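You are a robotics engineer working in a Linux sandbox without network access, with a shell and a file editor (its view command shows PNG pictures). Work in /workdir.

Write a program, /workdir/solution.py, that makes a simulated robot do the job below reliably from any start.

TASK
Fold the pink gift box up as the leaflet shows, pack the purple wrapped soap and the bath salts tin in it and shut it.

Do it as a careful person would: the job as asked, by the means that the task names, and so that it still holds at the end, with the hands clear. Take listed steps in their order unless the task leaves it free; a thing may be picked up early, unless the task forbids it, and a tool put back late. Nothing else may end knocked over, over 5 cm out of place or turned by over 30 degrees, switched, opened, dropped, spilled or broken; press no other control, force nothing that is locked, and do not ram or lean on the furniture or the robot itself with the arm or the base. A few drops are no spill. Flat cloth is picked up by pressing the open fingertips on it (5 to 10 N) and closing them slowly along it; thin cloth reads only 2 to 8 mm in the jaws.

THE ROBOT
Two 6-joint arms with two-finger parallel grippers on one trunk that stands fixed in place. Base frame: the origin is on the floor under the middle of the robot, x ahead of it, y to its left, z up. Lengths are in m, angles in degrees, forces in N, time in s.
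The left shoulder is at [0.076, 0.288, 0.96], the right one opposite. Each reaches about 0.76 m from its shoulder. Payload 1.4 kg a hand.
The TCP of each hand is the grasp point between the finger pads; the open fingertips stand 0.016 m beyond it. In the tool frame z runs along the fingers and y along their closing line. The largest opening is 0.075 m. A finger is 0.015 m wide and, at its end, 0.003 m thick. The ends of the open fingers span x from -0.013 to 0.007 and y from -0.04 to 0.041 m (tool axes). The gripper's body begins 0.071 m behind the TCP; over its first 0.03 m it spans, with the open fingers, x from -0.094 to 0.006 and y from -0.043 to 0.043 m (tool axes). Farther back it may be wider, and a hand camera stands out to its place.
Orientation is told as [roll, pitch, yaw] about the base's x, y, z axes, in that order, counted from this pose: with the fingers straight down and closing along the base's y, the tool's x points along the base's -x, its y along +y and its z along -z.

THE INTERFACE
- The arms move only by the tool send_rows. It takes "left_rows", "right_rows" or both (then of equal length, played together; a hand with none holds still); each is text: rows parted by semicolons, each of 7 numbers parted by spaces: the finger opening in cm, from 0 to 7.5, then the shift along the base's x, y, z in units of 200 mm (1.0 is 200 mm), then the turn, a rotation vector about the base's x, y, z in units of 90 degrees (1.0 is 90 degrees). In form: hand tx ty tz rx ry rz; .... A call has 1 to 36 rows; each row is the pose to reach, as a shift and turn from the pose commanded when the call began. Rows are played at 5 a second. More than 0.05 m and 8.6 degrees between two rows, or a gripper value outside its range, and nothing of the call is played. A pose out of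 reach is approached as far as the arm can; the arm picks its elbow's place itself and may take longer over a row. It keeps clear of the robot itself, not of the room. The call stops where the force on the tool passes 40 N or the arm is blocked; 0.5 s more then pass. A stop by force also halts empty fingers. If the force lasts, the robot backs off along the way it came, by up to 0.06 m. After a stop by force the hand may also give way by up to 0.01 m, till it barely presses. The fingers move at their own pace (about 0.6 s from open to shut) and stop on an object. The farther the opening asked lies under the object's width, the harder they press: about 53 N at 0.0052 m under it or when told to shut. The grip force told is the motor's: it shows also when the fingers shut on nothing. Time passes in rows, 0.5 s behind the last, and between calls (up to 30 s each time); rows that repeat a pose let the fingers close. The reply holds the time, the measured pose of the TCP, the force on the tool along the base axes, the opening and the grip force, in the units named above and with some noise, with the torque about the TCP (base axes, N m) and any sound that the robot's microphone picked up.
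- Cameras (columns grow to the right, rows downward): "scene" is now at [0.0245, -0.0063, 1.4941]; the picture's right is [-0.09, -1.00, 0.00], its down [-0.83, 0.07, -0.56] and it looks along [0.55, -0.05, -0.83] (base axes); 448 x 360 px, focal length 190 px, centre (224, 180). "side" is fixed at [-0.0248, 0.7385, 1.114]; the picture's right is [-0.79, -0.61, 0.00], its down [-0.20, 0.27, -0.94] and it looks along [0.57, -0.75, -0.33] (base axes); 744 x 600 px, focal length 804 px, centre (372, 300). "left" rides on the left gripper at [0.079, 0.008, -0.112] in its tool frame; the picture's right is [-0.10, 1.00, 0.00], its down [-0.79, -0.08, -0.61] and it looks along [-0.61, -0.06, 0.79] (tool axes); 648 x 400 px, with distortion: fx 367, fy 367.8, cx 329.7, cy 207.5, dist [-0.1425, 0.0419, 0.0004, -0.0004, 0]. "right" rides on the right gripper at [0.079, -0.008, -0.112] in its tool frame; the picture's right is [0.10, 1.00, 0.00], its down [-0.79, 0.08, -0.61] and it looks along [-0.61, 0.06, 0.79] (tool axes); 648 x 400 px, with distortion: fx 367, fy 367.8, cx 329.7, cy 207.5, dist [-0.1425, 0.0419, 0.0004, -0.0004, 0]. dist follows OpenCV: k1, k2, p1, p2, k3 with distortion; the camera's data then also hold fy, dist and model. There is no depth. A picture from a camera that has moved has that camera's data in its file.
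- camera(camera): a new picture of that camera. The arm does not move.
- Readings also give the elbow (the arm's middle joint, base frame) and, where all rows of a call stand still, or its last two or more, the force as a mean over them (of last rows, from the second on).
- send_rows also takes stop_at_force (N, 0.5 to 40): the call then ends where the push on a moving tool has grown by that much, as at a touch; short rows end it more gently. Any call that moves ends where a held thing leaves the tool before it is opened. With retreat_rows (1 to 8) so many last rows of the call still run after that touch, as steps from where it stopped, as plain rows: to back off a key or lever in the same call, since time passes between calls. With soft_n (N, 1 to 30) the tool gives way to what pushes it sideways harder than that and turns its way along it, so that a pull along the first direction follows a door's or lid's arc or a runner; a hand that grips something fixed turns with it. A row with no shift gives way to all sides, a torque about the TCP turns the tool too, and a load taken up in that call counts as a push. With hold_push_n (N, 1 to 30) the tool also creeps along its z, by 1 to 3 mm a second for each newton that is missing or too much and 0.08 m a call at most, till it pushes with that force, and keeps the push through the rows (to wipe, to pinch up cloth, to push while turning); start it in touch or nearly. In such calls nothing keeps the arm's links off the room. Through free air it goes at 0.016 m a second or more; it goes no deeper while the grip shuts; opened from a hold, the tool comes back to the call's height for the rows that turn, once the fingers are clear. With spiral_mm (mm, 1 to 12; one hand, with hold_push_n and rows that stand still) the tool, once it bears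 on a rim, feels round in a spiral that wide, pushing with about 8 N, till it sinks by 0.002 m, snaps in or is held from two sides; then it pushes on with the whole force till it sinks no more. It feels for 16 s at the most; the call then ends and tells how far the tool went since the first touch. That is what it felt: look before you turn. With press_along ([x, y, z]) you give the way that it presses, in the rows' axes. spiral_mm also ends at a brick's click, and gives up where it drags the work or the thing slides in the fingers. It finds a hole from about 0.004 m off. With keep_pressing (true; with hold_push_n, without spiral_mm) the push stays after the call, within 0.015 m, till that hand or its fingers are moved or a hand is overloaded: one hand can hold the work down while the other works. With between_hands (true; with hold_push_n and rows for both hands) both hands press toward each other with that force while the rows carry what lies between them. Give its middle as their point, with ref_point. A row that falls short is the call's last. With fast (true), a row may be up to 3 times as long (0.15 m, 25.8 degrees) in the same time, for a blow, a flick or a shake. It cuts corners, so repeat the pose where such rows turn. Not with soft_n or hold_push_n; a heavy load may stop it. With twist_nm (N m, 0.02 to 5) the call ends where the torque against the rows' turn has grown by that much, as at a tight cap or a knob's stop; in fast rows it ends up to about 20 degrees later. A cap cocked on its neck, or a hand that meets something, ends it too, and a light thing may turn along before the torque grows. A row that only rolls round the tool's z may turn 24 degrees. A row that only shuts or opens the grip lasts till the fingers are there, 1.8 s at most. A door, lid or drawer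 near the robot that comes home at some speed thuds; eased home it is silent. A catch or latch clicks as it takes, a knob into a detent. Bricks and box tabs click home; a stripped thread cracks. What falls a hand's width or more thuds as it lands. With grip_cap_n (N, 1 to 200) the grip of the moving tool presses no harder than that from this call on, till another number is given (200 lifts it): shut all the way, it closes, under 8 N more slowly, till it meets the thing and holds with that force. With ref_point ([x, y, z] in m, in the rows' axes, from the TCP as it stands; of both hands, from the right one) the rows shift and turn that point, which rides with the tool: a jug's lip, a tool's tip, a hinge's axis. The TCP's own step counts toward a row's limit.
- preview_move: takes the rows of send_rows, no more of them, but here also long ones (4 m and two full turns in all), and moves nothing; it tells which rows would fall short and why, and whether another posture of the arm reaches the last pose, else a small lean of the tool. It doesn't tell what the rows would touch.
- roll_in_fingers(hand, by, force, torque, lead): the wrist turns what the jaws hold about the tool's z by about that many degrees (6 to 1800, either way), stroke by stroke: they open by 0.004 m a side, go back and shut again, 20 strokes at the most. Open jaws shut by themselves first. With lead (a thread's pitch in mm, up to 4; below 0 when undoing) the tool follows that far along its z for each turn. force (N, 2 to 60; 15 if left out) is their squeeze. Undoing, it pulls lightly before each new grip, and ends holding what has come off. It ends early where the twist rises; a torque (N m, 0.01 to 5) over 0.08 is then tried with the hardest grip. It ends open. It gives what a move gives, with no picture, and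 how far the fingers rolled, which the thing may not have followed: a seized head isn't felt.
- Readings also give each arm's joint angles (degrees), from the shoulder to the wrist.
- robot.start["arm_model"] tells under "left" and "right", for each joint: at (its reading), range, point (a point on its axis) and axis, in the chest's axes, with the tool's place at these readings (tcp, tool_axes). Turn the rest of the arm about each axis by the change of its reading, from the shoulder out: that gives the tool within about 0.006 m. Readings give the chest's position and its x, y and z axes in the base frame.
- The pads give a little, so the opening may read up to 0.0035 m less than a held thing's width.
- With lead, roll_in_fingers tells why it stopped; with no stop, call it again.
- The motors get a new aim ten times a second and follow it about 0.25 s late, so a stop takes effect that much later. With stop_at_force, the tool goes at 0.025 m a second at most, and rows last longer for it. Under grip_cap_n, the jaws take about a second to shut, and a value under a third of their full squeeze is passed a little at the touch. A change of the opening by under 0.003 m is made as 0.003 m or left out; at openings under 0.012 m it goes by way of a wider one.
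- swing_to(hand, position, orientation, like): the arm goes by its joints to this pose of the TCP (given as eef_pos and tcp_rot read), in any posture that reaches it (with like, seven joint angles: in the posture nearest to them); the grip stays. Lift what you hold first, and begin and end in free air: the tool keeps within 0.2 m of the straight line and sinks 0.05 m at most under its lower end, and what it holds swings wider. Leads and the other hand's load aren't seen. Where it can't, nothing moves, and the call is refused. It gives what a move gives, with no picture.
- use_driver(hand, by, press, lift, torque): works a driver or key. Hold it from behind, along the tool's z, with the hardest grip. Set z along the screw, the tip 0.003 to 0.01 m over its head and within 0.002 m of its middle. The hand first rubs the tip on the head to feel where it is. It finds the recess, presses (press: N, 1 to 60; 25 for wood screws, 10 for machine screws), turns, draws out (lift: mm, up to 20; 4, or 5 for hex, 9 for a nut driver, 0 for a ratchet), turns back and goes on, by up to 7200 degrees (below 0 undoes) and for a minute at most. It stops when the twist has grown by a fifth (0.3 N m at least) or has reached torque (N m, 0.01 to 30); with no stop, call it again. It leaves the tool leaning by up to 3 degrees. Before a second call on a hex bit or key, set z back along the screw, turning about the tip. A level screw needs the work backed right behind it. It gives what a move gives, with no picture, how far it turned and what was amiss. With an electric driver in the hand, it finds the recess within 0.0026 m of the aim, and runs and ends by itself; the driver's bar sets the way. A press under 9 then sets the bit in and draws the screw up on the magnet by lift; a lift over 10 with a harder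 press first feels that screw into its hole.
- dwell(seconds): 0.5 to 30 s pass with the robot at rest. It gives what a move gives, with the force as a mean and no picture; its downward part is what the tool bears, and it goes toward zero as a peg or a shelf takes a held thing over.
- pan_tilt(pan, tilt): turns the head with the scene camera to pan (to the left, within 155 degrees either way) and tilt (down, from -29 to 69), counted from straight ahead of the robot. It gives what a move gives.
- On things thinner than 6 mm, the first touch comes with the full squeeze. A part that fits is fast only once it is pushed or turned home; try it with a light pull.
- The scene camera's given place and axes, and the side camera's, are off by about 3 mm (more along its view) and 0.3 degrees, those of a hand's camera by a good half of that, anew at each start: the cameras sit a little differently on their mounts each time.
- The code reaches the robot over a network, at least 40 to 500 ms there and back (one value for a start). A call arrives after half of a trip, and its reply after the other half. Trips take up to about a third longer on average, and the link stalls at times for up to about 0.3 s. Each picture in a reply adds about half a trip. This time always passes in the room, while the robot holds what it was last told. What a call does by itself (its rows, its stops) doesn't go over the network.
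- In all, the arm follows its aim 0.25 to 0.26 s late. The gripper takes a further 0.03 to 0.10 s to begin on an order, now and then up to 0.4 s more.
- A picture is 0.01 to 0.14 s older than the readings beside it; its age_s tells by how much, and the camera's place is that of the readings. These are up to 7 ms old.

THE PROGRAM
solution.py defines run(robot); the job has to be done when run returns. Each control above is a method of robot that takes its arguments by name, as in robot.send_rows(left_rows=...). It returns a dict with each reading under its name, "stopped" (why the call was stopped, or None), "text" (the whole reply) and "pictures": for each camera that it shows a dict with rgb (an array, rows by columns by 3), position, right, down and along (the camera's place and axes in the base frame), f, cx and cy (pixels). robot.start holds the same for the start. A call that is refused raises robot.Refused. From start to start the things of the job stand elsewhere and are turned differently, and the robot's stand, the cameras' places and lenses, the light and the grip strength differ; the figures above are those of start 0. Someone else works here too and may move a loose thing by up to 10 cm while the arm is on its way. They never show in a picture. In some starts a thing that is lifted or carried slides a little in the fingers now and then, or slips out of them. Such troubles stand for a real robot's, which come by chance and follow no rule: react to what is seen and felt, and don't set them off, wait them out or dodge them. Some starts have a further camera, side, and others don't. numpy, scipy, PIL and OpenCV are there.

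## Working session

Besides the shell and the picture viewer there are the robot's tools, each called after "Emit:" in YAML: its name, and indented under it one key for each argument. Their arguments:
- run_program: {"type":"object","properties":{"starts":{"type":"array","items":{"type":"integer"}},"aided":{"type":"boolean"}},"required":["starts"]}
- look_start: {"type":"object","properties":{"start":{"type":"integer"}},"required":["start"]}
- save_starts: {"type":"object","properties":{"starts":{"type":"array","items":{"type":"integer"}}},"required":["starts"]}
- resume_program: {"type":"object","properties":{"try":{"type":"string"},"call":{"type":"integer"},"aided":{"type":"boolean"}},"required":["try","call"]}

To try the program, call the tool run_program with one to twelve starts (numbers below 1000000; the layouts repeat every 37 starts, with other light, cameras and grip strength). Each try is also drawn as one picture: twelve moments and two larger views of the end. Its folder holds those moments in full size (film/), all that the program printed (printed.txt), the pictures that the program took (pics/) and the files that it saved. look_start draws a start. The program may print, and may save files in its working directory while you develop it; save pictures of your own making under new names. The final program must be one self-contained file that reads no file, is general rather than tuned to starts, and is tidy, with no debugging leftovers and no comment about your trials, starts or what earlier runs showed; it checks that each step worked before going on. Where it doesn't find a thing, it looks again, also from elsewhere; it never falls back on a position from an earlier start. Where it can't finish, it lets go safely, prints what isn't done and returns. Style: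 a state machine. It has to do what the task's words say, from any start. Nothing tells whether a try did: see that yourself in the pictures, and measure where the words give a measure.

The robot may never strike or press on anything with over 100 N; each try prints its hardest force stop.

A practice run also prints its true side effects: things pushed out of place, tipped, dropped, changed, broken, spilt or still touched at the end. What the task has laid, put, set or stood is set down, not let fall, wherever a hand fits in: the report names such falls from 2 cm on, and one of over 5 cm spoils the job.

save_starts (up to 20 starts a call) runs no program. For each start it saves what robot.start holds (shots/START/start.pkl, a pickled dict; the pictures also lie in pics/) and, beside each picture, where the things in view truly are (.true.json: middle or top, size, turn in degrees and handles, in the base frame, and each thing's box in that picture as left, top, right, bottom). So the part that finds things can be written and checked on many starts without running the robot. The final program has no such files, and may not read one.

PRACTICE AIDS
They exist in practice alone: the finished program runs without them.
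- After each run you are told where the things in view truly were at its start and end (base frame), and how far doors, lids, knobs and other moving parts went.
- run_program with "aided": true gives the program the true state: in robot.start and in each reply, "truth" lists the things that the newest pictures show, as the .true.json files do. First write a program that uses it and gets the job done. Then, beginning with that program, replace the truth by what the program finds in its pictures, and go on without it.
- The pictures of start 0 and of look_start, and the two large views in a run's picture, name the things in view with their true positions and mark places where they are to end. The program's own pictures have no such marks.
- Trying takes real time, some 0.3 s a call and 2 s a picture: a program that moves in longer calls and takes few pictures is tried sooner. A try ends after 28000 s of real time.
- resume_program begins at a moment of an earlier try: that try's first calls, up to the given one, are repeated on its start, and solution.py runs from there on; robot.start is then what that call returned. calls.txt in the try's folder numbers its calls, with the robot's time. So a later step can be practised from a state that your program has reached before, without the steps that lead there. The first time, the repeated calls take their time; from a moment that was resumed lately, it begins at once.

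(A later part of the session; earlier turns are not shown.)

```bash
cd /workdir; d=$(ls -d runs/* | tail -1); echo $d; grep -v -e register -e ' cal ' $d/out.txt | sed -e 's/ c[0-9]*\]/]/' | cut -c1-150 | head -120
```

```text
runs/082_start2
[28 t0] == WORK fold the right side left flip=1 tilt=0 y=-12 dip=4 most=28 behind=12.96 cost=0.50
[30 t76]   glance n 60/76 share 0.79 score 4492 missed [] view [ 0.   0.5  0.6 -0.   0.   0.1] box 0,0
[32 t81]    down    a= -0.0 lean  -2.5 w 74.5 g 0.1 pin -13,-11,-1 out 61,-12,-5 card 1,1,0 F -2,-1,24 cmd 39
[33 t82]    -4.0    a= -0.0 lean  -2.3 w 71.0 g 0.0 pin -10,-11,-2 out 61,-12,-5 card 1,1,0 F -3,-1,20 cmd 34
[34 t83]    -2.7    a=  0.0 lean  -1.6 w 67.8 g 0.0 pin -8,-13,-2 out 60,-13,-4 card 1,1,0 F 5,1,20 cmd 30
[35 t84]    -1.4    a=  0.0 lean  -0.4 w 64.5 g 0.1 pin -8,-13,-2 out 56,-13,-2 card 1,1,0 F 6,0,22 cmd 29
[36 t85]    -1.4    a=  0.0 lean  -0.2 w 61.0 g 0.1 pin -8,-12,-2 out 53,-13,-2 card 1,1,0 F 4,1,21 cmd 28
[37 t86]    -1.4    a= -0.0 lean   0.1 w 58.5 g 2.8 pin -8,-12,-2 out 51,-13,-2 card 1,1,0 F 3,2,21 cmd 28
[38 t87]    -1.4    a=  0.0 lean   0.3 w 55.3 g 0.1 pin -7,-12,-2 out 49,-13,-1 card 1,1,0 F 6,1,22 cmd 27
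[39 t88]    -1.4    a=  0.0 lean   0.4 w 52.0 g 0.0 pin -6,-12,-2 out 46,-13,-1 card 1,1,0 F 6,-1,22 cmd 27
[40 t89]    -1.4    a=  0.0 lean   0.2 w 48.5 g 0.1 pin -6,-12,-2 out 42,-13,-1 card 1,1,0 F 5,1,22 cmd 27
[41 t90]    -1.4    a=  0.0 lean   0.3 w 45.2 g 0.1 pin -6,-12,-2 out 39,-12,-1 card 1,1,0 F 5,0,22 cmd 27
[42 t93] PRINT Setback: the right side has not been seized
[46 t102]   explain 1 n 150/174 share 0.86 score 4962 missed [] | 427,265,721 yaw -175.9 
[46 t102] SEEN  427,265,721 yaw -175.9 
[46 t102] TRUE  427,262,721 yaw -176.0 tilt 0 
[46 t102] == WORK fold the right side left flip=1 tilt=0 y=-12 dip=4 most=28 behind=13.02 cost=0.49
[48 t106]   glance n 55/76 share 0.72 score 4357 missed ['lw'] view [-0.2  0.2  0.2 -0.   0.   0.1] box 0,0
[51 t111]    down    a=  0.0 lean  -2.9 w 74.2 g 0.0 pin -16,-10,-1 out 58,-11,-5 card 1,3,0 F -1,1,21 cmd 35
[52 t112]    -4.0    a=  0.0 lean  -2.3 w 71.0 g 0.0 pin -13,-11,-2 out 58,-12,-5 card 1,3,0 F 0,0,22 cmd 32
[53 t113]    -2.7    a=  0.0 lean  -1.9 w 67.8 g 0.2 pin -12,-11,-2 out 56,-12,-5 card 2,2,0 F 7,0,22 cmd 30
[54 t114]    -1.4    a=  0.0 lean  -0.4 w 64.5 g 0.0 pin -12,-11,-2 out 53,-12,-3 card 2,2,0 F 6,2,22 cmd 29
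[55 t115]    -1.4    a= -0.0 lean   0.2 w 61.2 g 0.1 pin -11,-10,-2 out 50,-11,-2 card 2,2,0 F 6,1,23 cmd 28
[56 t116]    -1.4    a=  0.0 lean   0.2 w 58.0 g 0.1 pin -10,-10,-2 out 48,-11,-2 card 2,2,0 F 5,1,20 cmd 28
[57 t117]    -1.4    a=  0.0 lean   0.4 w 54.5 g 0.1 pin -10,-10,-2 out 45,-11,-2 card 2,2,0 F 6,0,22 cmd 27
[58 t118]    -1.4    a=  0.0 lean   0.3 w 51.0 g 0.0 pin -9,-10,-2 out 42,-11,-2 card 2,2,0 F 6,2,23 cmd 27
[59 t119]    -1.4    a=  0.0 lean   0.5 w 47.8 g 0.1 pin -9,-10,-2 out 38,-11,-2 card 2,2,0 F 5,1,22 cmd 27
[60 t122] PRINT Setback: the right side has not been seized
[64 t131]   explain 1 n 154/175 share 0.88 score 4439 missed [] | 427,264,722 yaw -176.0 
[64 t131] SEEN  427,264,721 yaw -176.0 
[64 t131] TRUE  427,262,722 yaw -176.0 tilt 0 
[64 t131] == WORK fold the right side left flip=1 tilt=0 y=-12 dip=4 most=28 behind=13.05 cost=0.49
[66 t135]   glance n 51/73 share 0.70 score 4257 missed [] view [-0.1  0.5  0.4 -0.1 -0.1  0.2] box 0,0
[69 t140]    down    a=  0.0 lean  -3.0 w 74.0 g 0.0 pin -14,-10,-1 out 59,-11,-5 card 0,1,1 F -1,0,26 cmd 38
[70 t141]    -4.0    a=  0.0 lean  -2.4 w 70.7 g 0.1 pin -10,-10,-2 out 60,-11,-5 card 0,1,1 F -4,1,23 cmd 35
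[71 t142]    -2.7    a=  0.0 lean  -1.6 w 67.5 g 0.1 pin -9,-11,-2 out 58,-11,-4 card 0,1,0 F 7,0,21 cmd 30
[72 t144]    -2.7    a=  0.0 lean  -1.1 w 64.0 g 0.0 pin -9,-10,-2 out 55,-11,-3 card 1,1,0 F 5,1,23 cmd 30
[73 t145]    -2.7    a=  0.0 lean  -1.2 w 60.7 g 0.0 pin -9,-10,-2 out 52,-11,-3 card 1,1,0 F 5,2,22 cmd 29
[74 t146]    -2.7    a=  0.4 lean  -0.9 w 60.0 g 12.8 pin -9,-10,-2 out 51,-11,-3 card 1,1,0 F 6,2,23 cmd 28
[75 t147]    -1.4    a=  1.5 lean  -0.1 w 60.0 g 12.3 pin -9,-10,-2 out 51,-11,-2 card 1,1,0 F 7,1,23 cmd 27
[76 t149]    top 35  a=  0.0 lean  24.7 w 54.5 g 0.0 pin -11,-10,-2 out 39,-10,21 card 1,1,0 F 6,1,22 cmd 68
[80 t162]   explain 1 n 109/133 share 0.82 score 5464 missed [] | 428,265,721 yaw -175.8 rs=2
[80 t162] SEEN  428,265,721 yaw -175.8 rs=2
[80 t162] TRUE  427,262,722 yaw -176.0 tilt 0 
[80 t162] == WORK fold the right side left flip=1 tilt=0 y=-12 dip=4 most=28 behind=13.11 cost=0.49
[82 t167]   glance n 55/76 share 0.72 score 4408 missed ['lw'] view [ 0.3  0.5  0.3 -0.  -0.   0.2] box 0,0
[85 t172]    down    a=  0.0 lean  -3.3 w 73.7 g 0.1 pin -17,-11,0 out 57,-11,-5 card 1,2,1 F -2,0,22 cmd 36
[86 t173]    -4.0    a=  0.0 lean  -3.2 w 74.0 g 0.0 pin -17,-12,-1 out 57,-12,-5 card 1,2,1 F -1,0,21 cmd 34
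[87 t174]    -4.0    a=  0.0 lean  -2.3 w 67.5 g 0.1 pin -11,-12,-2 out 56,-12,-5 card 1,2,0 F 1,0,22 cmd 31
[88 t175]    -2.7    a=  0.0 lean  -1.2 w 64.3 g 0.0 pin -10,-12,-2 out 54,-12,-3 card 2,2,0 F 5,1,22 cmd 30
[89 t176]    -2.7    a=  0.4 lean  -1.1 w 62.2 g 6.5 pin -10,-11,-2 out 52,-12,-4 card 2,2,0 F 6,1,22 cmd 29
[90 t177]    -1.4    a=  1.9 lean   0.1 w 62.2 g 6.5 pin -10,-12,-2 out 52,-12,-2 card 2,2,0 F 6,0,22 cmd 28
[91 t180]    top 37  a=  0.0 lean  24.9 w 57.0 g 0.1 pin -11,-10,-2 out 41,-10,22 card 1,2,0 F 6,1,22 cmd 69
[95 t190]   explain 1 n 169/196 share 0.86 score 3569 missed [] | 428,266,722 yaw -175.7 rs=3
[95 t190] SEEN  428,266,721 yaw -175.7 rs=3
[95 t190] TRUE  427,262,722 yaw -176.0 tilt 0 
[95 t190] == WORK fold the right side left flip=-1 tilt=0 y=12 dip=4 most=28 behind=13.20 cost=0.47
[97 t196]   glance n 54/68 share 0.79 score 4954 missed [] view [ 0.   0.4  0.2  0.1 -0.   0.1] box 0,0
[100 t201]    down    a=  0.0 lean  -3.1 w 74.0 g 0.0 pin -14,9,-1 out 60,10,-5 card 1,3,1 F -2,0,24 cmd 47
[101 t202]    -4.0    a=  0.0 lean  -2.6 w 70.7 g 0.1 pin -10,10,-2 out 61,10,-5 card 1,3,1 F -2,0,20 cmd 42
[102 t204]    -2.7    a=  0.0 lean  -1.8 w 67.5 g 0.0 pin -9,9,-2 out 58,10,-4 card 1,3,0 F 5,-1,22 cmd 37
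[103 t205]    -2.7    a=  0.0 lean  -1.1 w 64.0 g 0.0 pin -9,10,-2 out 55,10,-3 card 1,3,0 F 5,-1,23 cmd 37
[104 t206]    -2.7    a=  0.0 lean  -1.3 w 60.7 g 0.0 pin -9,10,-2 out 52,10,-3 card 1,3,0 F 5,0,24 cmd 37
[105 t207]    -2.7    a=  0.6 lean  -0.9 w 59.5 g 10.2 pin -9,10,-2 out 51,10,-3 card 1,3,0 F 5,0,23 cmd 36
[106 t208]    -1.4    a=  1.5 lean  -0.2 w 59.5 g 9.5 pin -9,10,-2 out 51,10,-2 card 1,3,0 F 5,0,24 cmd 34
[107 t210]    top 38  a=  0.0 lean  25.1 w 54.0 g 0.0 pin -11,10,-2 out 38,11,21 card 1,3,0 F 6,-1,23 cmd 65
[111 t221]   explain 1 n 135/153 share 0.88 score 6193 missed [] | 428,261,722 yaw -176.3 rs=2
[111 t221] SEEN  428,261,721 yaw -176.3 rs=2
[111 t221] TRUE  427,262,722 yaw -176.0 tilt 0 
[111 t221] == WORK fold the right side left flip=1 tilt=0 y=-12 dip=4 most=28 behind=13.07 cost=0.49
[113 t226]   glance n 61/78 share 0.78 score 4454 missed [] view [ 0.1  0.1  0.5 -0.2  0.  -0. ] box 0,0
[116 t232]    down    a=  0.0 lean  -3.0 w 74.0 g 0.0 pin -16,-11,0 out 58,-11,-4 card 1,-1,1 F -1,1,25 cmd 35
[117 t233]    -4.0    a=  0.0 lean  -2.4 w 71.0 g 0.1 pin -13,-11,-1 out 58,-11,-4 card 1,-1,1 F 0,0,24 cmd 33
[118 t234]    -2.7    a=  0.0 lean  -1.5 w 67.5 g 0.0 pin -11,-11,-2 out 56,-11,-3 card 1,-1,0 F 5,-1,23 cmd 31
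[119 t235]    -1.4    a=  0.0 lean  -0.4 w 64.3 g 0.0 pin -11,-11,-2 out 53,-11,-2 card 1,-1,0 F 5,1,22 cmd 29
[120 t236]    -1.4    a= -0.0 lean   0.2 w 61.5 g 2.6 pin -11,-11,-2 out 50,-11,-2 card 1,-1,0 F 4,2,22 cmd 29
[121 t237]    -1.4    a= -0.0 lean   0.2 w 58.5 g 0.1 pin -10,-11,-2 out 48,-11,-2 card 1,-1,0 F 5,1,24 cmd 28
[122 t238]    -1.4    a=  0.0 lean   0.4 w 55.0 g 0.1 pin -9,-11,-2 out 46,-11,-1 card 1,-1,0 F 4,1,23 cmd 28
[123 t239]    -1.4    a=  0.0 lean   0.5 w 51.5 g 0.0 pin -9,-11,-2 out 42,-11,-1 card 1,-1,0 F 6,1,23 cmd 28
[124 t240]    -1.4    a=  0.0 lean   0.4 w 48.3 g 0.0 pin -9,-11,-2 out 39,-11,-1 card 1,-1,0 F 6,2,23 cmd 27
[125 t243] PRINT Setback: the right side has not been seized
[129 t250]   explain 1 n 164/184 share 0.89 score 5374 missed [] | 430,264,721 yaw -175.8 rs=2
[129 t250] SEEN  430,264,721 yaw -175.8 rs=2
[129 t250] TRUE  430,262,722 yaw -176.0 tilt 0 
[129 t250] == WORK fold the right side left flip=1 tilt=0 y=-12 dip=4 most=28 behind=13.10 cost=0.48
[131 t256]   glance n 48/76 share 0.63 score 4393 missed ['lw'] view [-0.8  0.7  0.9 -0.1  0.   0.2] box 0,0
[134 t261]    down    a=  0.0 lean  -3.2 w 74.5 g 0.1 pin -19,-9,0 out 56,-10,-4 card 0,2,1 F -2,-1,22 cmd 39
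[135 t262]    -4.0    a=  0.0 lean  -2.4 w 71.2 g 0.1 pin -16,-10,-1 out 55,-11,-4 card 0,2,1 F 0,1,22 cmd 36
[136 t263]    -2.7    a=  0.0 lean  -1.7 w 68.0 g 0.0 pin -14,-10,-2 out 54,-11,-4 card 1,2,0 F 5,1,22 cmd 32
[137 t264]    -1.4    a=  2.4 lean  -0.1 w 66.0 g 5.6 pin -14,-10,-2 out 52,-10,-2 card 1,2,0 F 6,1,24 cmd 30
[138 t265]    -1.4    a=  3.2 lean   0.4 w 65.8 g 23.1 pin -14,-10,-2 out 52,-10,-1 card 1,2,0 F 4,1,24 cmd 29
[139 t268]    top 40  a=  8.6 lean  26.0 w 59.0 g 0.0 pin -15,-9,-1 out 38,-9,25 card -1,2,0 F 6,0,22 cmd 71
[143 t279]   explain 1 n 125/161 share 0.78 score 4906 missed [] | 431,264,721 yaw -175.7 rs=9
[143 t279] SEEN  431,264,721 yaw -175.7 rs=9
[143 t279] TRUE  431,262,722 yaw -176.0 tilt 0 rs=9
[143 t279] == WORK fold the right side left flip=-1 tilt=0 y=-12 dip=4 most=28 behind=14.21 cost=0.40
[145 t284]   glance n 74/88 share 0.84 score 4798 missed [] view [-0.8 -0.5 -0.4 -0.1  0.1 -0. ] box 0,0
[148 t289]    down    a=  8.6 lean  -2.6 w 73.7 g 0.0 pin -16,-15,-2 out 58,-14,-5 card 1,2,1 F -2,0,23 cmd 42
[149 t290]    -4.0    a=  8.6 lean  -2.3 w 73.7 g 0.0 pin -12,-15,-3 out 61,-15,-6 card 1,2,1 F -3,1,23 cmd 42
[150 t291]   stopped: stopped in row 2 (left hand): the force on the tool passed its limit at 40 N (the readings
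[150 t291] PRINT Setback: stopped in row 2 (left hand): the force on the tool passed its limit at 40 N (the readings are from after the stop)
[155 t300]   explain 1 n 148/172 share 0.86 score 6606 missed [] | 431,263,721 yaw -176.1 rs=12
[155 t300] SEEN  431,263,721 yaw -176.1 rs=12
[155 t300] TRUE  430,262,722 yaw -176.0 tilt 0 rs=9
[155 t300] == WORK fold the right side left flip=-1 tilt=0 y=-12 dip=4 most=28 behind=14.85 cost=0.37
[157 t306]   glance n 73/85 share 0.86 score 4765 missed [] view [ 0.  -0.7  0.2 -0.2  0.3 -0.2] box 0,0
[159 t311]    down    a=  8.6 lean  -2.7 w 74.0 g 0.0 pin -14,-15,-2 out 60,-14,-5 card 1,1,1 F -2,0,24 cmd 45
[160 t312]    -4.0    a=  8.6 lean  -3.1 w 70.7 g 0.1 pin -11,-15,-1 out 59,-14,-5 card 1,1,1 F -3,1,18 cmd 38
[161 t313]    -2.7    a=  8.6 lean  -1.7 w 67.5 g 0.0 pin -9,-15,-2 out 58,-14,-4 card 1,1,0 F 5,-1,20 cmd 36
[162 t314]    -1.4    a=  8.6 lean  -0.6 w 64.3 g 0.1 pin -9,-15,-2 out 55,-14,-3 card 1,1,0 F 6,-1,21 cmd 34
[163 t315]    -1.4    a=  8.6 lean  -0.4 w 60.7 g 0.0 pin -9,-15,-2 out 51,-14,-3 card 1,1,0 F 5,0,23 cmd 34
[164 t316]    -1.4    a=  8.9 lean  -0.1 w 60.0 g 11.8 pin -10,-15,-2 out 50,-14,-2 card 1,1,0 F 5,0,22 cmd 33
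[165 t319]    top 47  a= 38.3 lean  25.2 w 54.5 g 6.2 pin -9,-14,-2 out 41,-14,21 card 0,1,0 F 7,0,22 cmd 67
[169 t330]   explain 1 n 152/174 share 0.87 score 5955 missed [] | 431,262,722 yaw -176.2 rs=19
[169 t330] SEEN  431,262,721 yaw -176.2 rs=19
[169 t330] TRUE  431,262,722 yaw -176.0 tilt 0 rs=17
[169 t330] == WORK fold the right side left flip=1 tilt=0 y=-12 dip=4 most=28 behind=16.90 cost=0.29
[171 t336]   glance n 78/93 share 0.84 score 4597 missed [] view [-0.7  0.5  1.1 -0.2 -0.  -0. ] box 0,0
[173 t340]    down    a= 17.1 lean  -3.0 w 73.7 g 0.0 pin -17,-11,0 out 56,-12,-4 card 0,0,1 F -1,0,25 cmd 41
[174 t343]    top 58  a= 45.5 lean  25.9 w 56.3 g 3.9 pin -10,-11,-1 out 41,-11,24 card 2,0,0 F 7,1,22 cmd 74
```

```bash
cd /workdir; wc -l src/*.py; cat src/70_skills.py
```

```text
   133 src/10_geometry.py
   128 src/15_arm.py
   152 src/20_card.py
   191 src/30_vision.py
    89 src/35_room.py
   212 src/40_motion.py
   222 src/50_planner.py
   264 src/60_bench.py
   461 src/70_skills.py
   185 src/75_pack.py
   149 src/80_job.py
   136 src/90_dev.py
  2322 total
# ---------------------------------------------------------------- holding and moving the box
# A skill gives plans: the ways of its worker and its holder, then those of later steps that should suit the same place.
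# An option o has a flip (which finger is the inner one), a tilt along its crease and a place y (mm) on it.

FLIPS = (1, -1)
TILTS = (-30, -15, 0, 15, 30)


def astride(H, o, plane, point, at=TIP):
    """The tool in a plane that stands on the crease H, with its point at on point (mm outward + 1j mm upward)."""
    F, tilt = bend(plane)[:3, :3], way(o.tilt)
    z, y = -(tilt.real * F[:, 0] + tilt.imag * F[:, 1]), o.flip * F[:, 2]
    R = H[:3, :3] @ np.array([np.cross(y, z), y, z]).T
    return frame(R, apply(H, np.array([point.real, o.y, point.imag]) * MM) - R @ at)


def inner_tip(o, opening):
    return TIP + EY * o.flip * opening / 2


def tip_at(R, point):
    return frame(R, point - R @ TIP)


@functools.cache
def postures():
    return [(lean, turn(np.radians(lean) * np.array([d.real, d.imag, 0])) @ turn(EZ * roll) @ DOWN)
            for lean in (0, 14, 28, 40, 52) for d in way(np.arange(16 if lean else 1) * 22.5) for roll in np.arange(12) * np.pi / 6]


def fingertip_options():
    """Orientations, in the box's frame, for pushing with the shut fingertips."""
    return [SimpleNamespace(R=R, cost=lean / 300) for lean, R in postures()]


def side_options(sides, places, tilts=(-40, -20, 0, 20, 40)):
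    """Grips on side walls. Places and tilts count toward the lid."""
    options = choices(side=sides, flip=FLIPS, tilt=tilts, y=places)
    for o in options:
        o.cost, rearward = abs(o.tilt) / 200, CREASES[o.side][1, 1]
        o.tilt, o.y = o.tilt * rearward, o.y * rearward
    return options


def on_side(box, o):
    return astride(box.hinge(o.side), o, box.angle[o.side], 30 * way(box.angle[o.side]))


def side_ways(options, boxes):
    """Ways to grip a side and keep it while the box passes through these states."""
    def trace(o):
        poses = [on_side(box, o) for box in boxes]
        o.support = apply(poses[0], TIP)
        return [backed(poses[0], 0.045), *poses]

    return Ways(options, trace, [boxes[0], *boxes], 0.026, touch=SIDES)


def take_hold(bench, o, pose_on, opening=0.028):
    bench.approach(o.arm, backed(pose_on(bench.box, o), 0.045), opening)
    o.arm.go(pose_on(bench.box, o), step=0.012, hold=1)
    o.arm.settle(1, 0.0015)
    o.arm.go(Key(opening=0.0), hold=3)


def let_go(arm, opening=0.022):
    arm.go(Key(opening=opening, push=NONE), hold=2)
    arm.go(backed(arm.aim(), 0.05), step=0.015)


def servo(rig, goals, trims, rounds=3, within=0.003):
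    """Moves arms to their keys, and trims their pushes till their fingertips are there."""
    for _ in range(rounds):
        rig.move({arm: [key._replace(push=key.push + trims[arm])] for arm, key in goals.items()}, step=0.004)
        if max(np.linalg.norm(arm.miss()) for arm in goals) < within:
            break
        for arm in goals:
            trims[arm] = np.clip(trims[arm] + arm.miss() * [120, 120, 300], -4, 4)


class Carry:
    """Slides the box over the table, by a side wall or, while it is flat, under the open fingertips."""

    @staticmethod
    def pressing(box, o):
        R = box.place[:3, :3] @ turn(EZ * np.radians(o.roll)) @ turn(EY * np.radians(o.lean)) @ DOWN
        return tip_at(R, box.point(0, 0, 1.5))

    def grips(self, box):
        sides = [name for name in SIDES if box.angle[name] > 60]
        if sides:
            return side_ways(side_options(sides, (0,), np.arange(-40, 41, 20) - box.angle['base'] / 2), [box])

        def trace(o):
            o.side, o.cost, o.support = None, abs(o.lean) / 150, box.point(0, 0, 0)
            return [self.pressing(box, o)]

        return Ways(choices(roll=range(0, 360, 30), lean=(-40, -20, 0, 20, 40)), trace, [box], 0.075, touch=('base',))

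    def do(self, bench, o):
        arm = o.arm
        if o.side:
            take_hold(bench, o, on_side)
            pose = arm.aim()
            arm.go(*(raised(move @ pose, 0.003) for move in o.moves), o.moves[-1] @ pose, step=0.015, turn_step=3.5, carrying=True)
            let_go(arm)
        else:
            bench.approach(arm, raised(self.pressing(bench.box, o), 0.06), 0.075)
            pose = self.pressing(bench.box, o)
            arm.go(raised(pose, 0.01), step=0.015)
            arm.go(pose, Key(push=-9 * EZ), step=0.004)
            drags = np.diff([apply(move @ pose, TIP) for move in o.moves], axis=0)
            arm.go(*(Key(move @ pose, push=-9 * EZ + 3 * drag / (np.linalg.norm(drag) + 0.003))
                     for move, drag in zip(o.moves[1:], drags)), step=0.012, turn_step=2.5, hold=1)
            bench.box = bench.box.at(shift(-arm.miss() * [1, 1, 0]) @ bench.box.place)
            arm.go(Key(arm.pose(), push=-4 * EZ), Key(push=NONE), raised(arm.pose(), 0.07), step=0.015)
        bench.box = bench.box.at(o.moves[-1] @ bench.box.place)


# ---------------------------------------------------------------- folding

class Stroke:
    """Pins the card with one fingertip and sweeps a flap over with the other.

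    A flap springs back by about half, so each stroke takes it further than the last. One that lies flat is
    pinched by its edge or, where it stands out over the table's edge, met by a finger that dips under it.
    """
    # Length of the flap, places along it, and how far it must go over in order to rest where it should.
    FLAPS = {'side': (51.2, (-36, -12, 12, 36), 137), 'wing': (43.4, (-12, 0, 12), 166), 'flap': (42.4, (-24, 0, 24), 108)}
    # The hand's outward lean (its dip) at which the outer fingertip rests on the table.
    PATIENCE, PINCH = 14, 4

    def __init__(self, name):
        self.name, self.label = name, f'fold the {name}'
        self.length, self.places, self.top = self.FLAPS[name.split()[-1]]

    def behind(self, start, dip, opening):
        """How far behind the crease the pin is (mm) if the pad meets the flap's edge at this opening."""
        return (opening - (self.length * way(start + dip)).real) / way(dip).real

    def path(self, start, dip, most, behind):
        """The flap's angle, the hand's lean and its opening (mm).

        The flap's edge sticks to the pad till it is steep. Then it slides, and at last the fingertip bears on its back.
        """
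        def edge(angle):
            return (self.length - 1.5j) * way(angle) + behind - 1.5j

        def sticking(angle):
            return np.degrees(np.angle(edge(angle)) - np.arcsin(min(1, bite / abs(edge(angle)))))

        bite, path = (edge(start) * way(dip)).imag, []
        for angle in np.linspace(start, self.top, int(max(self.top - start, 0) / 5) + 2):
            lean = min(most, max(sticking(min(angle, 90)), angle - 80))
            opening = (edge(angle) * way(-lean)).real - np.interp(angle - lean, (40, 80), (3, 0))
            if angle > 90 + lean:
                opening = (behind * way(angle).imag + 1.5 + 1.5 * way(angle).real) / way(angle - lean).imag
            jams = abs(opening * way(lean) - behind) < 13 if angle > 90 + lean else lean == most and angle - lean < 40
            if path and (jams or opening < 7):
                break
            path.append((angle, lean, opening))
        return path

    def pin(self, box):
        return -22 * EZ - 4 * box.hinge(self.name)[:3, 0]

    def key(self, box, o, lean, opening, height=0, wider=0):
        pose = astride(box.hinge(self.name), o, 90 + lean, -o.behind - 0.3 * wider + 1.5j, inner_tip(o, (opening + wider) * MM))
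        return Key(backed(pose, height * MM), (opening + wider) * MM)

    def opened(self, box, o, height=0):
        """The open hand astride the flap."""
        _, lean, opening = o.path[0]
        return self.key(box, o, lean, opening, height, min(74.5 - opening, 18))

    def hovering(self, box, o):
        start, lean, _ = o.path[0]
        return self.opened(box, o, 30 + ((self.length * way(start) + o.behind) * way(-lean)).imag)

    def plans(self, bench):
        box, mosts = bench.box, (20, 28, 36, 44)
        start, H = box.angle[self.name], box.hinge(self.name)
        dips = (0,) if start > 40 else (0 if start > 22 else self.PINCH, 12, 20, 28)
        behinds = {dip: min(52, self.behind(start, dip, 64)) for dip in dips}
        paths = {(dip, most): self.path(start, dip, most, behinds[dip]) for dip in dips for most in mosts}

        def trace(o):
            o.behind, o.path = behinds[o.dip], paths[o.dip, o.most]
            o.cost = (abs(o.tilt) / 150 + abs(o.y) / 500 + o.most / 1000 + np.interp(start + o.dip, (4, 28), (0.2, 0))
                      + (self.top - o.path[-1][0]) / (60 if start > 40 else 400))
            pin, outer = (apply(H, np.array([(x - o.behind, o.y + y, 0) for y in (-7, 7)]) * MM)
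                          for x in (0, o.path[0][2] * way(o.dip).real))
            o.support = [pin.mean(0), outer.mean(0) + 0.005 * H[:3, 0]] if o.dip == self.PINCH else pin
            if o.dip > self.PINCH:
                o.void = outer
            return [self.hovering(box, o).pose, *(self.key(box, o, *o.path[i][1:]).pose for i in (0, len(o.path) // 2, -1))]

        return [[Ways(choices(flip=FLIPS, tilt=TILTS, y=self.places, dip=dips, most=mosts), trace, [box] * 4, 0.065,
                      skip=family(self.name) | {parent(self.name)}, press=self.pin(box))]]

    def felt(self, box, o):
        """The hand's lean, and how far its pin is behind the crease (mm), as the arm's readings have them."""
        pose = inv(box.hinge(self.name)) @ o.arm.pose()
        return np.degrees(np.arctan2(pose[0, 2], -pose[2, 2])), -apply(pose, inner_tip(o, o.arm.width()))[0] / MM

    def pin_down(self, box, o):
        o.arm.go(self.opened(box, o, 8)._replace(push=NONE), step=0.015, hold=1)
        o.arm.settle(1, 0.002)
        o.arm.contact = inner_tip(o, o.arm.opening)
        o.arm.go(self.opened(box, o), Key(push=self.pin(box)), step=0.004)
        o.behind = self.felt(box, o)[1]
        NOTE('down', self, o, box)

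    def seize(self, box, o, lean):
        """Closes on a low flap's edge. The outer fingertip is eased up while something holds it, be it the table or the edge."""
        arm, opening, (level, behind) = o.arm, o.arm.opening / MM, self.felt(box, o)
        for _ in range(16):
            (now, pin), firm = self.felt(box, o), arm.grip() > 6
            if firm and now > level + 2.5:
                return lean
            if self.behind(box.angle[self.name], o.dip, opening) < min(pin - 10, 3):
                break
            lean, behind = lean + (1.3 if firm or pin < behind - 1.2 else 0), pin
            opening -= 0 if firm else 3.2
            arm.contact = inner_tip(o, opening * MM)
            arm.go(self.key(box, o, lean, opening), hold=0 if firm else 1)
            NOTE(f'{lean:.1f}', self, o, box)
        arm.go(Key(push=NONE), Key(backed(arm.aim(), 0.012), 0.0745))
        raise Setback(f'the {self.name} has not been seized')

    def do(self, bench, o):
        arm = o.arm
        bench.approach(arm, *self.hovering(bench.box, o)[:2])
        box, start, lean = bench.box, o.path[0][0], -o.dip - 1
        self.pin_down(box, o)
        if start + o.dip < 18:
            bench.expect({self.name: start})
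            lean = self.seize(box, o, -o.dip)
            o.behind = self.behind(start, o.dip, arm.width() / MM)
        path = [step for step in self.path(start, o.dip, o.most, o.behind) if step[1] > lean]
        top, lean, opening = path[-1]
        bench.expect({self.name: max(start, 0.62 * (top - 10))}, high=20)
        arm.contact = inner_tip(o, np.mean(path, 0)[2] * MM)
        arm.go(*(self.key(box, o, *step[1:]) for step in path), step=0.02, turn_step=8, hold=2)
        NOTE(f'top {top:.0f}', self, o, box)
        bench.rig.wait(15 if top > self.top - 15 else 3)
        back = np.linspace((lean, opening), (min(lean, 12), min(o.path[0][2] + 15, 74)), 7)[1:]
        arm.go(*(self.key(box, o, *step) for step in back), Key(push=NONE), self.key(box, o, *back[-1], 70))


class Ear:
    """One hand holds the opposite side while the other turns an ear in."""
    PATIENCE = 4

    def __init__(self, name, top):
        self.name, self.top, self.label = name, top, f'fold the {name}'

    def on_ear(self, box, o, angle=None):
        angle = box.angle[self.name] if angle is None else angle
        return astride(box.hinge(self.name), o, angle, 38 * way(angle))

    def plans(self, bench):
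        box, up = bench.box, np.sign(bench.box.hinge(self.name)[2, 1])
        angles = np.linspace(box.angle[self.name], self.top, 6)

        def trace(o):
            o.cost = abs(o.tilt * up - 85) / 100
            poses = [self.on_ear(box, o, angle) for angle in angles]
            return [backed(poses[0], 0.045), *poses]

        worker = Ways(choices(flip=FLIPS, tilt=up * np.array([55, 65, 75, 85, 95, 105, 115]), y=[3 * up]), trace, [box] * 7, 0.02,
                      skip=(self.name, parent(self.name)))
        opposite = [side for side in SIDES if side != parent(self.name)]
        return [[worker, side_ways(side_options(opposite, (-25, 0, 20)), [box])]]

    def do(self, bench, o, holder):
        take_hold(bench, holder, on_side)
        take_hold(bench, o, self.on_ear, 0.024)
        box, rest = bench.box, 0.55 * self.top
        bench.expect({self.name: rest}, high=20)
        o.arm.go(*(self.on_ear(box, o, angle) for angle in np.linspace(box.angle[self.name], self.top, 30)[1:]), hold=1)
        bench.rig.wait(15)
        o.arm.go(*(self.on_ear(box, o, angle) for angle in np.linspace(self.top, rest, 12)[1:]))
        let_go(o.arm, 0.02)
        let_go(holder.arm)


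class RollFront:
    """Raises the front wall and rolls it over the ears, in one sweep of a fingertip."""
    label, PATIENCE = 'roll the front wall in', 4
    ROLLED = dict(zip(FRONT, (90, 73, 105)))

    def __init__(self):
        # The inner fingertip's place (mm), the hand's plane, its opening (mm) and its push, all round the front crease.
        self.under = [(135 + 40j, 55, 0, 0), (115 + 14j, 55, 0, 0), (88 + 8j, 55, 0, 0)]
        self.up = [((90 - 3j) * way(a), 55 + 35 * max(0, a - 30) / 60, 0, 2.2j * way(a)) for a in range(15, 91, 15)]
        self.over = [(51.1j + 6.7 * way(90 + a / 2) + (36 - 3j) * way(90 + a), 90, opening, 5j * way(90 + a))
                     for a, opening in zip(range(15, 151, 15), (20, 40, 55, 55, 55, 55, 55, 51, 43, 33))]

    @staticmethod
    def key(H, o, point, plane, opening, push):
        pose = astride(H, o, plane, point, inner_tip(o, (opening + 3) * MM))
        return Key(pose, opening * MM, H[:3, :3] @ [np.real(push), 0, np.imag(push)])

    def plans(self, bench):
        box = bench.box
        sweep = [self.under[0], self.under[2], self.up[2], self.up[5], self.over[3], self.over[6], (-10 + 16j, 90, 7, 0)]

        def trace(o):
            o.cost = abs(o.tilt) / 100 + abs(o.y) / 200
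            return [self.key(box.hinge('front wall'), o, *step).pose for step in sweep]

        worker = Ways(choices(flip=FLIPS, tilt=TILTS, y=(-30, -15, 0, 15, 30)), trace, [box] * len(sweep), 0.045,
                      skip=(*FRONT, *FRONT_EARS, 'base'))
        upright = box.bent(dict.fromkeys(SIDES, 89))
        states = [box, upright.bent({'base': 10}), upright.bent({**dict.fromkeys(FRONT_EARS, 90), 'front wall': 90, 'wall top': 90, 'inner wall': 0})]
        return [[worker, side_ways(side_options(SIDES, (0, 10, 20)), states)]]

    def do(self, bench, o, holder):
        arm, other = o.arm, holder.arm
        take_hold(bench, holder, on_side)
        bench.box = bench.box.bent({holder.side: 89})
        other.go(Key(on_side(bench.box, holder), push=-2 * EZ), step=0.005)
        bench.approach(arm, self.key(bench.box.hinge('front wall'), o, 150 + 60j, 55, 0, 0).pose, 0.0)
        box, level, held = bench.box, other.aim(), other.pose()
        bench.expect({**self.ROLLED, **dict.fromkeys(FRONT_EARS + SIDES, 88)}, dict(zip(FRONT, (51, 46, 61))), dict(zip(FRONT, (45, 5, 5))),
                     dict.fromkeys(FRONT, 0), low=-10, high=10)

        def keys(steps):
            moved = other.pose() @ inv(held) @ box.place
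            H = box.at(lying(*moved[:2, 3], heading(moved))).hinge('front wall')
            return [self.key(H, o, *step) for step in steps]

        under = keys(self.under)
        other.go(box.bent({'base': 10}).frames['base'] @ inv(box.frames['base']) @ level, turn_step=3, hold=1)
        arm.go(*under, step=0.012)
        other.go(level, Key(push=-10 * EZ), turn_step=3)
        arm.go(*keys(self.up), step=0.008)
        arm.go(*keys(self.over[:6]), step=0.008, hold=1)
        down = 5
        for point, plane, opening, _ in self.over[6:]:
            for _ in range(5):
                arm.go(*keys([(point, plane, opening, -1j * down)]), step=0.008, hold=1)
                if arm.miss()[2] > -0.004:
                    break
                down = min(down + 3, 18)
            down = min(down, 8)
        arm.go(*keys([(-10 + 16j, 90, 7, -4j)]), step=0.004)
        arm.go(Key(opening=0.0, push=NONE), hold=4)
        let_go(arm, 0.03)
        let_go(other)
        moved = other.pose() @ shift(EZ * 0.05) @ inv(held) @ box.place
        bench.box = bench.box.at(lying(*moved[:2, 3], heading(moved)))


class LockFront:
    """Squeezes the rolled wall till its tabs find their slots, then presses them home."""
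    label, PATIENCE = 'click the front wall home', 5

    @staticmethod
    def pose(box, o, point):
        return astride(box.hinge('front wall'), o, 90, point)

    def plans(self, bench):
        def trace(o):
            o.cost, o.support = abs(o.tilt) / 50, bench.box.point(0, -67, 0)
            return [self.pose(bench.box, o, -4 + height * 1j) for height in (90, 55, 12)]

        return [[Ways(choices(flip=FLIPS, tilt=TILTS, y=[0]), trace, [bench.box] * 3, 0.03, skip=FRONT + FRONT_EARS)]]

    def do(self, bench, o):
        arm, rig = o.arm, bench.rig
        bench.approach(arm, self.pose(bench.box, o, -4 + 90j), 0.036)
        pose, rig.heard = functools.partial(self.pose, bench.box, o), ''
        bench.expect(dict.fromkeys(FRONT, 90), RollFront.ROLLED, dict(zip(FRONT, (51, 46, 61))), low=-20, high=20)
        arm.go(pose(-4 + 60j), pose(-4 + 12j), step=0.012, hold=1)
        arm.settle()
        for force in (15, 25):
            arm.go(Key(opening=0.0), hold=8, grip_cap_n=force)
            arm.go(Key(push=-10 * EZ), hold=2)
            arm.go(Key(push=NONE), Key(opening=0.024), hold=2)
        arm.go(pose(-4 + 70j), Key(opening=0.0), hold=3, step=0.015, grip_cap_n=200)
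        arm.go(pose(-5 + 60j), hold=1)
        arm.settle()
        arm.go(pose(-5 + 54j), step=0.003)
        for force in (10, 18, 26):
            arm.go(Key(push=-force * EZ), hold=2)
        arm.go(Key(push=NONE), pose(-5 + 100j))
        bench.clicks += rig.heard.count('click')


class RaiseBack:
    """Folds the back wall up by pinning the lid and tipping the rest over onto it. The lid stays flat for its own folds."""
    label, PATIENCE = 'fold the back wall up', 4

    @staticmethod
    def tipped(box, angle):
        return box.bent({'base': angle, 'back wall': 0, 'lid': 0})

    def pushing(self, box, o, angle, off=0):
        R = box.place[:3, :3] @ turn(-EX * np.radians(0.4 * angle)) @ o.R
        return tip_at(R, self.tipped(box, angle).behind('front wall', 0, -107.5, off))

    @staticmethod
    def pinning(box, o, height=0):
        return tip_at(box.place[:3, :3] @ o.R, box.point(0, 200, 1.5 + height, 'lid'))

    def plans(self, bench):
        box = bench.box
        angles = np.linspace(box.angle['base'] + box.angle['back wall'], 90, 5)

        def pin(o):
            o.support = box.point(0, 200, 0)
            return [self.pinning(box, o, 60), self.pinning(self.tipped(box, 90), o)]

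        worker = Ways(fingertip_options(), lambda o: [self.pushing(box, o, angles[0], 25), *(self.pushing(box, o, a) for a in angles)],
                      [self.tipped(box, a) for a in (angles[0], *angles)], 0.0, touch=FRONT)
        return [[worker, Ways(fingertip_options()[::2], pin, [box, self.tipped(box, 90)], 0.0, touch=('lid',))]]

    def do(self, bench, o, holder):
        arm, other = o.arm, holder.arm
        bench.approach(other, self.pinning(bench.box, holder, 60), 0.0)
        box = bench.box
        start = box.angle['base'] + box.angle['back wall']
        states = [box.bent({'back wall': box.angle['back wall'] * t, 'lid': box.angle['lid'] * t}) for t in (1, 0.7, 0.4, 0)]
        other.go(self.pinning(box, holder, 8), step=0.02)
        other.go(*(self.pinning(state, holder) for state in states), Key(push=-15 * EZ), step=0.005)
        bench.box = self.tipped(box, start)
        bench.approach(arm, self.pushing(box, o, start, 25), 0.0)
        box = bench.box
        bench.fixed['back wall'] = 0
        bench.expect({'base': 50, 'lid': 1}, {'base': 0, 'back wall': 40, 'lid': 3}, low=-20, high=20)

        def key(angle):
            return Key(self.pushing(box, o, angle), push=self.tipped(box, angle).frames['base'][:3, 1] * (1 + 5 * angle / 90))

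        arm.go(*(key(angle) for angle in np.linspace(start, 90, 10)), step=0.01)
        servo(bench.rig, {arm: key(91)}, {arm: NONE}, 5)
        bench.rig.wait(25)
        arm.go(*(Key(self.pushing(box, o, angle), push=NONE) for angle in (80, 65, 50, 40)), self.pushing(box, o, 40, 30), step=0.01)
        other.go(Key(push=NONE), self.pinning(box, holder, 60), step=0.02)


class SetDown:
    """Stands the tipped box on its base again."""
    label, PATIENCE = 'stand the box on its base', 3

    @staticmethod
    def states(box, count):
        return [box.bent({'base': box.angle['base'] * (1 - t), 'back wall': box.angle['base'] * t}) for t in np.linspace(0, 1, count)]

    def plans(self, bench):
        return [[side_ways(side_options(SIDES, (-20, 0), (-45, -35, -25, -15)), self.states(bench.box, 3))]]

    def do(self, bench, o):
        take_hold(bench, o, on_side)
        states = self.states(bench.box, 8)
        bench.fixed['base'], bench.box = 0, states[-1]
        bench.expect({name: bench.box.angle[name] for name in ('back wall', 'lid')}, states[0].angle, low=-20, high=10)
        o.arm.go(*(on_side(state, o) for state in states[1:]), turn_step=3, hold=1)
        let_go(o.arm)
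```

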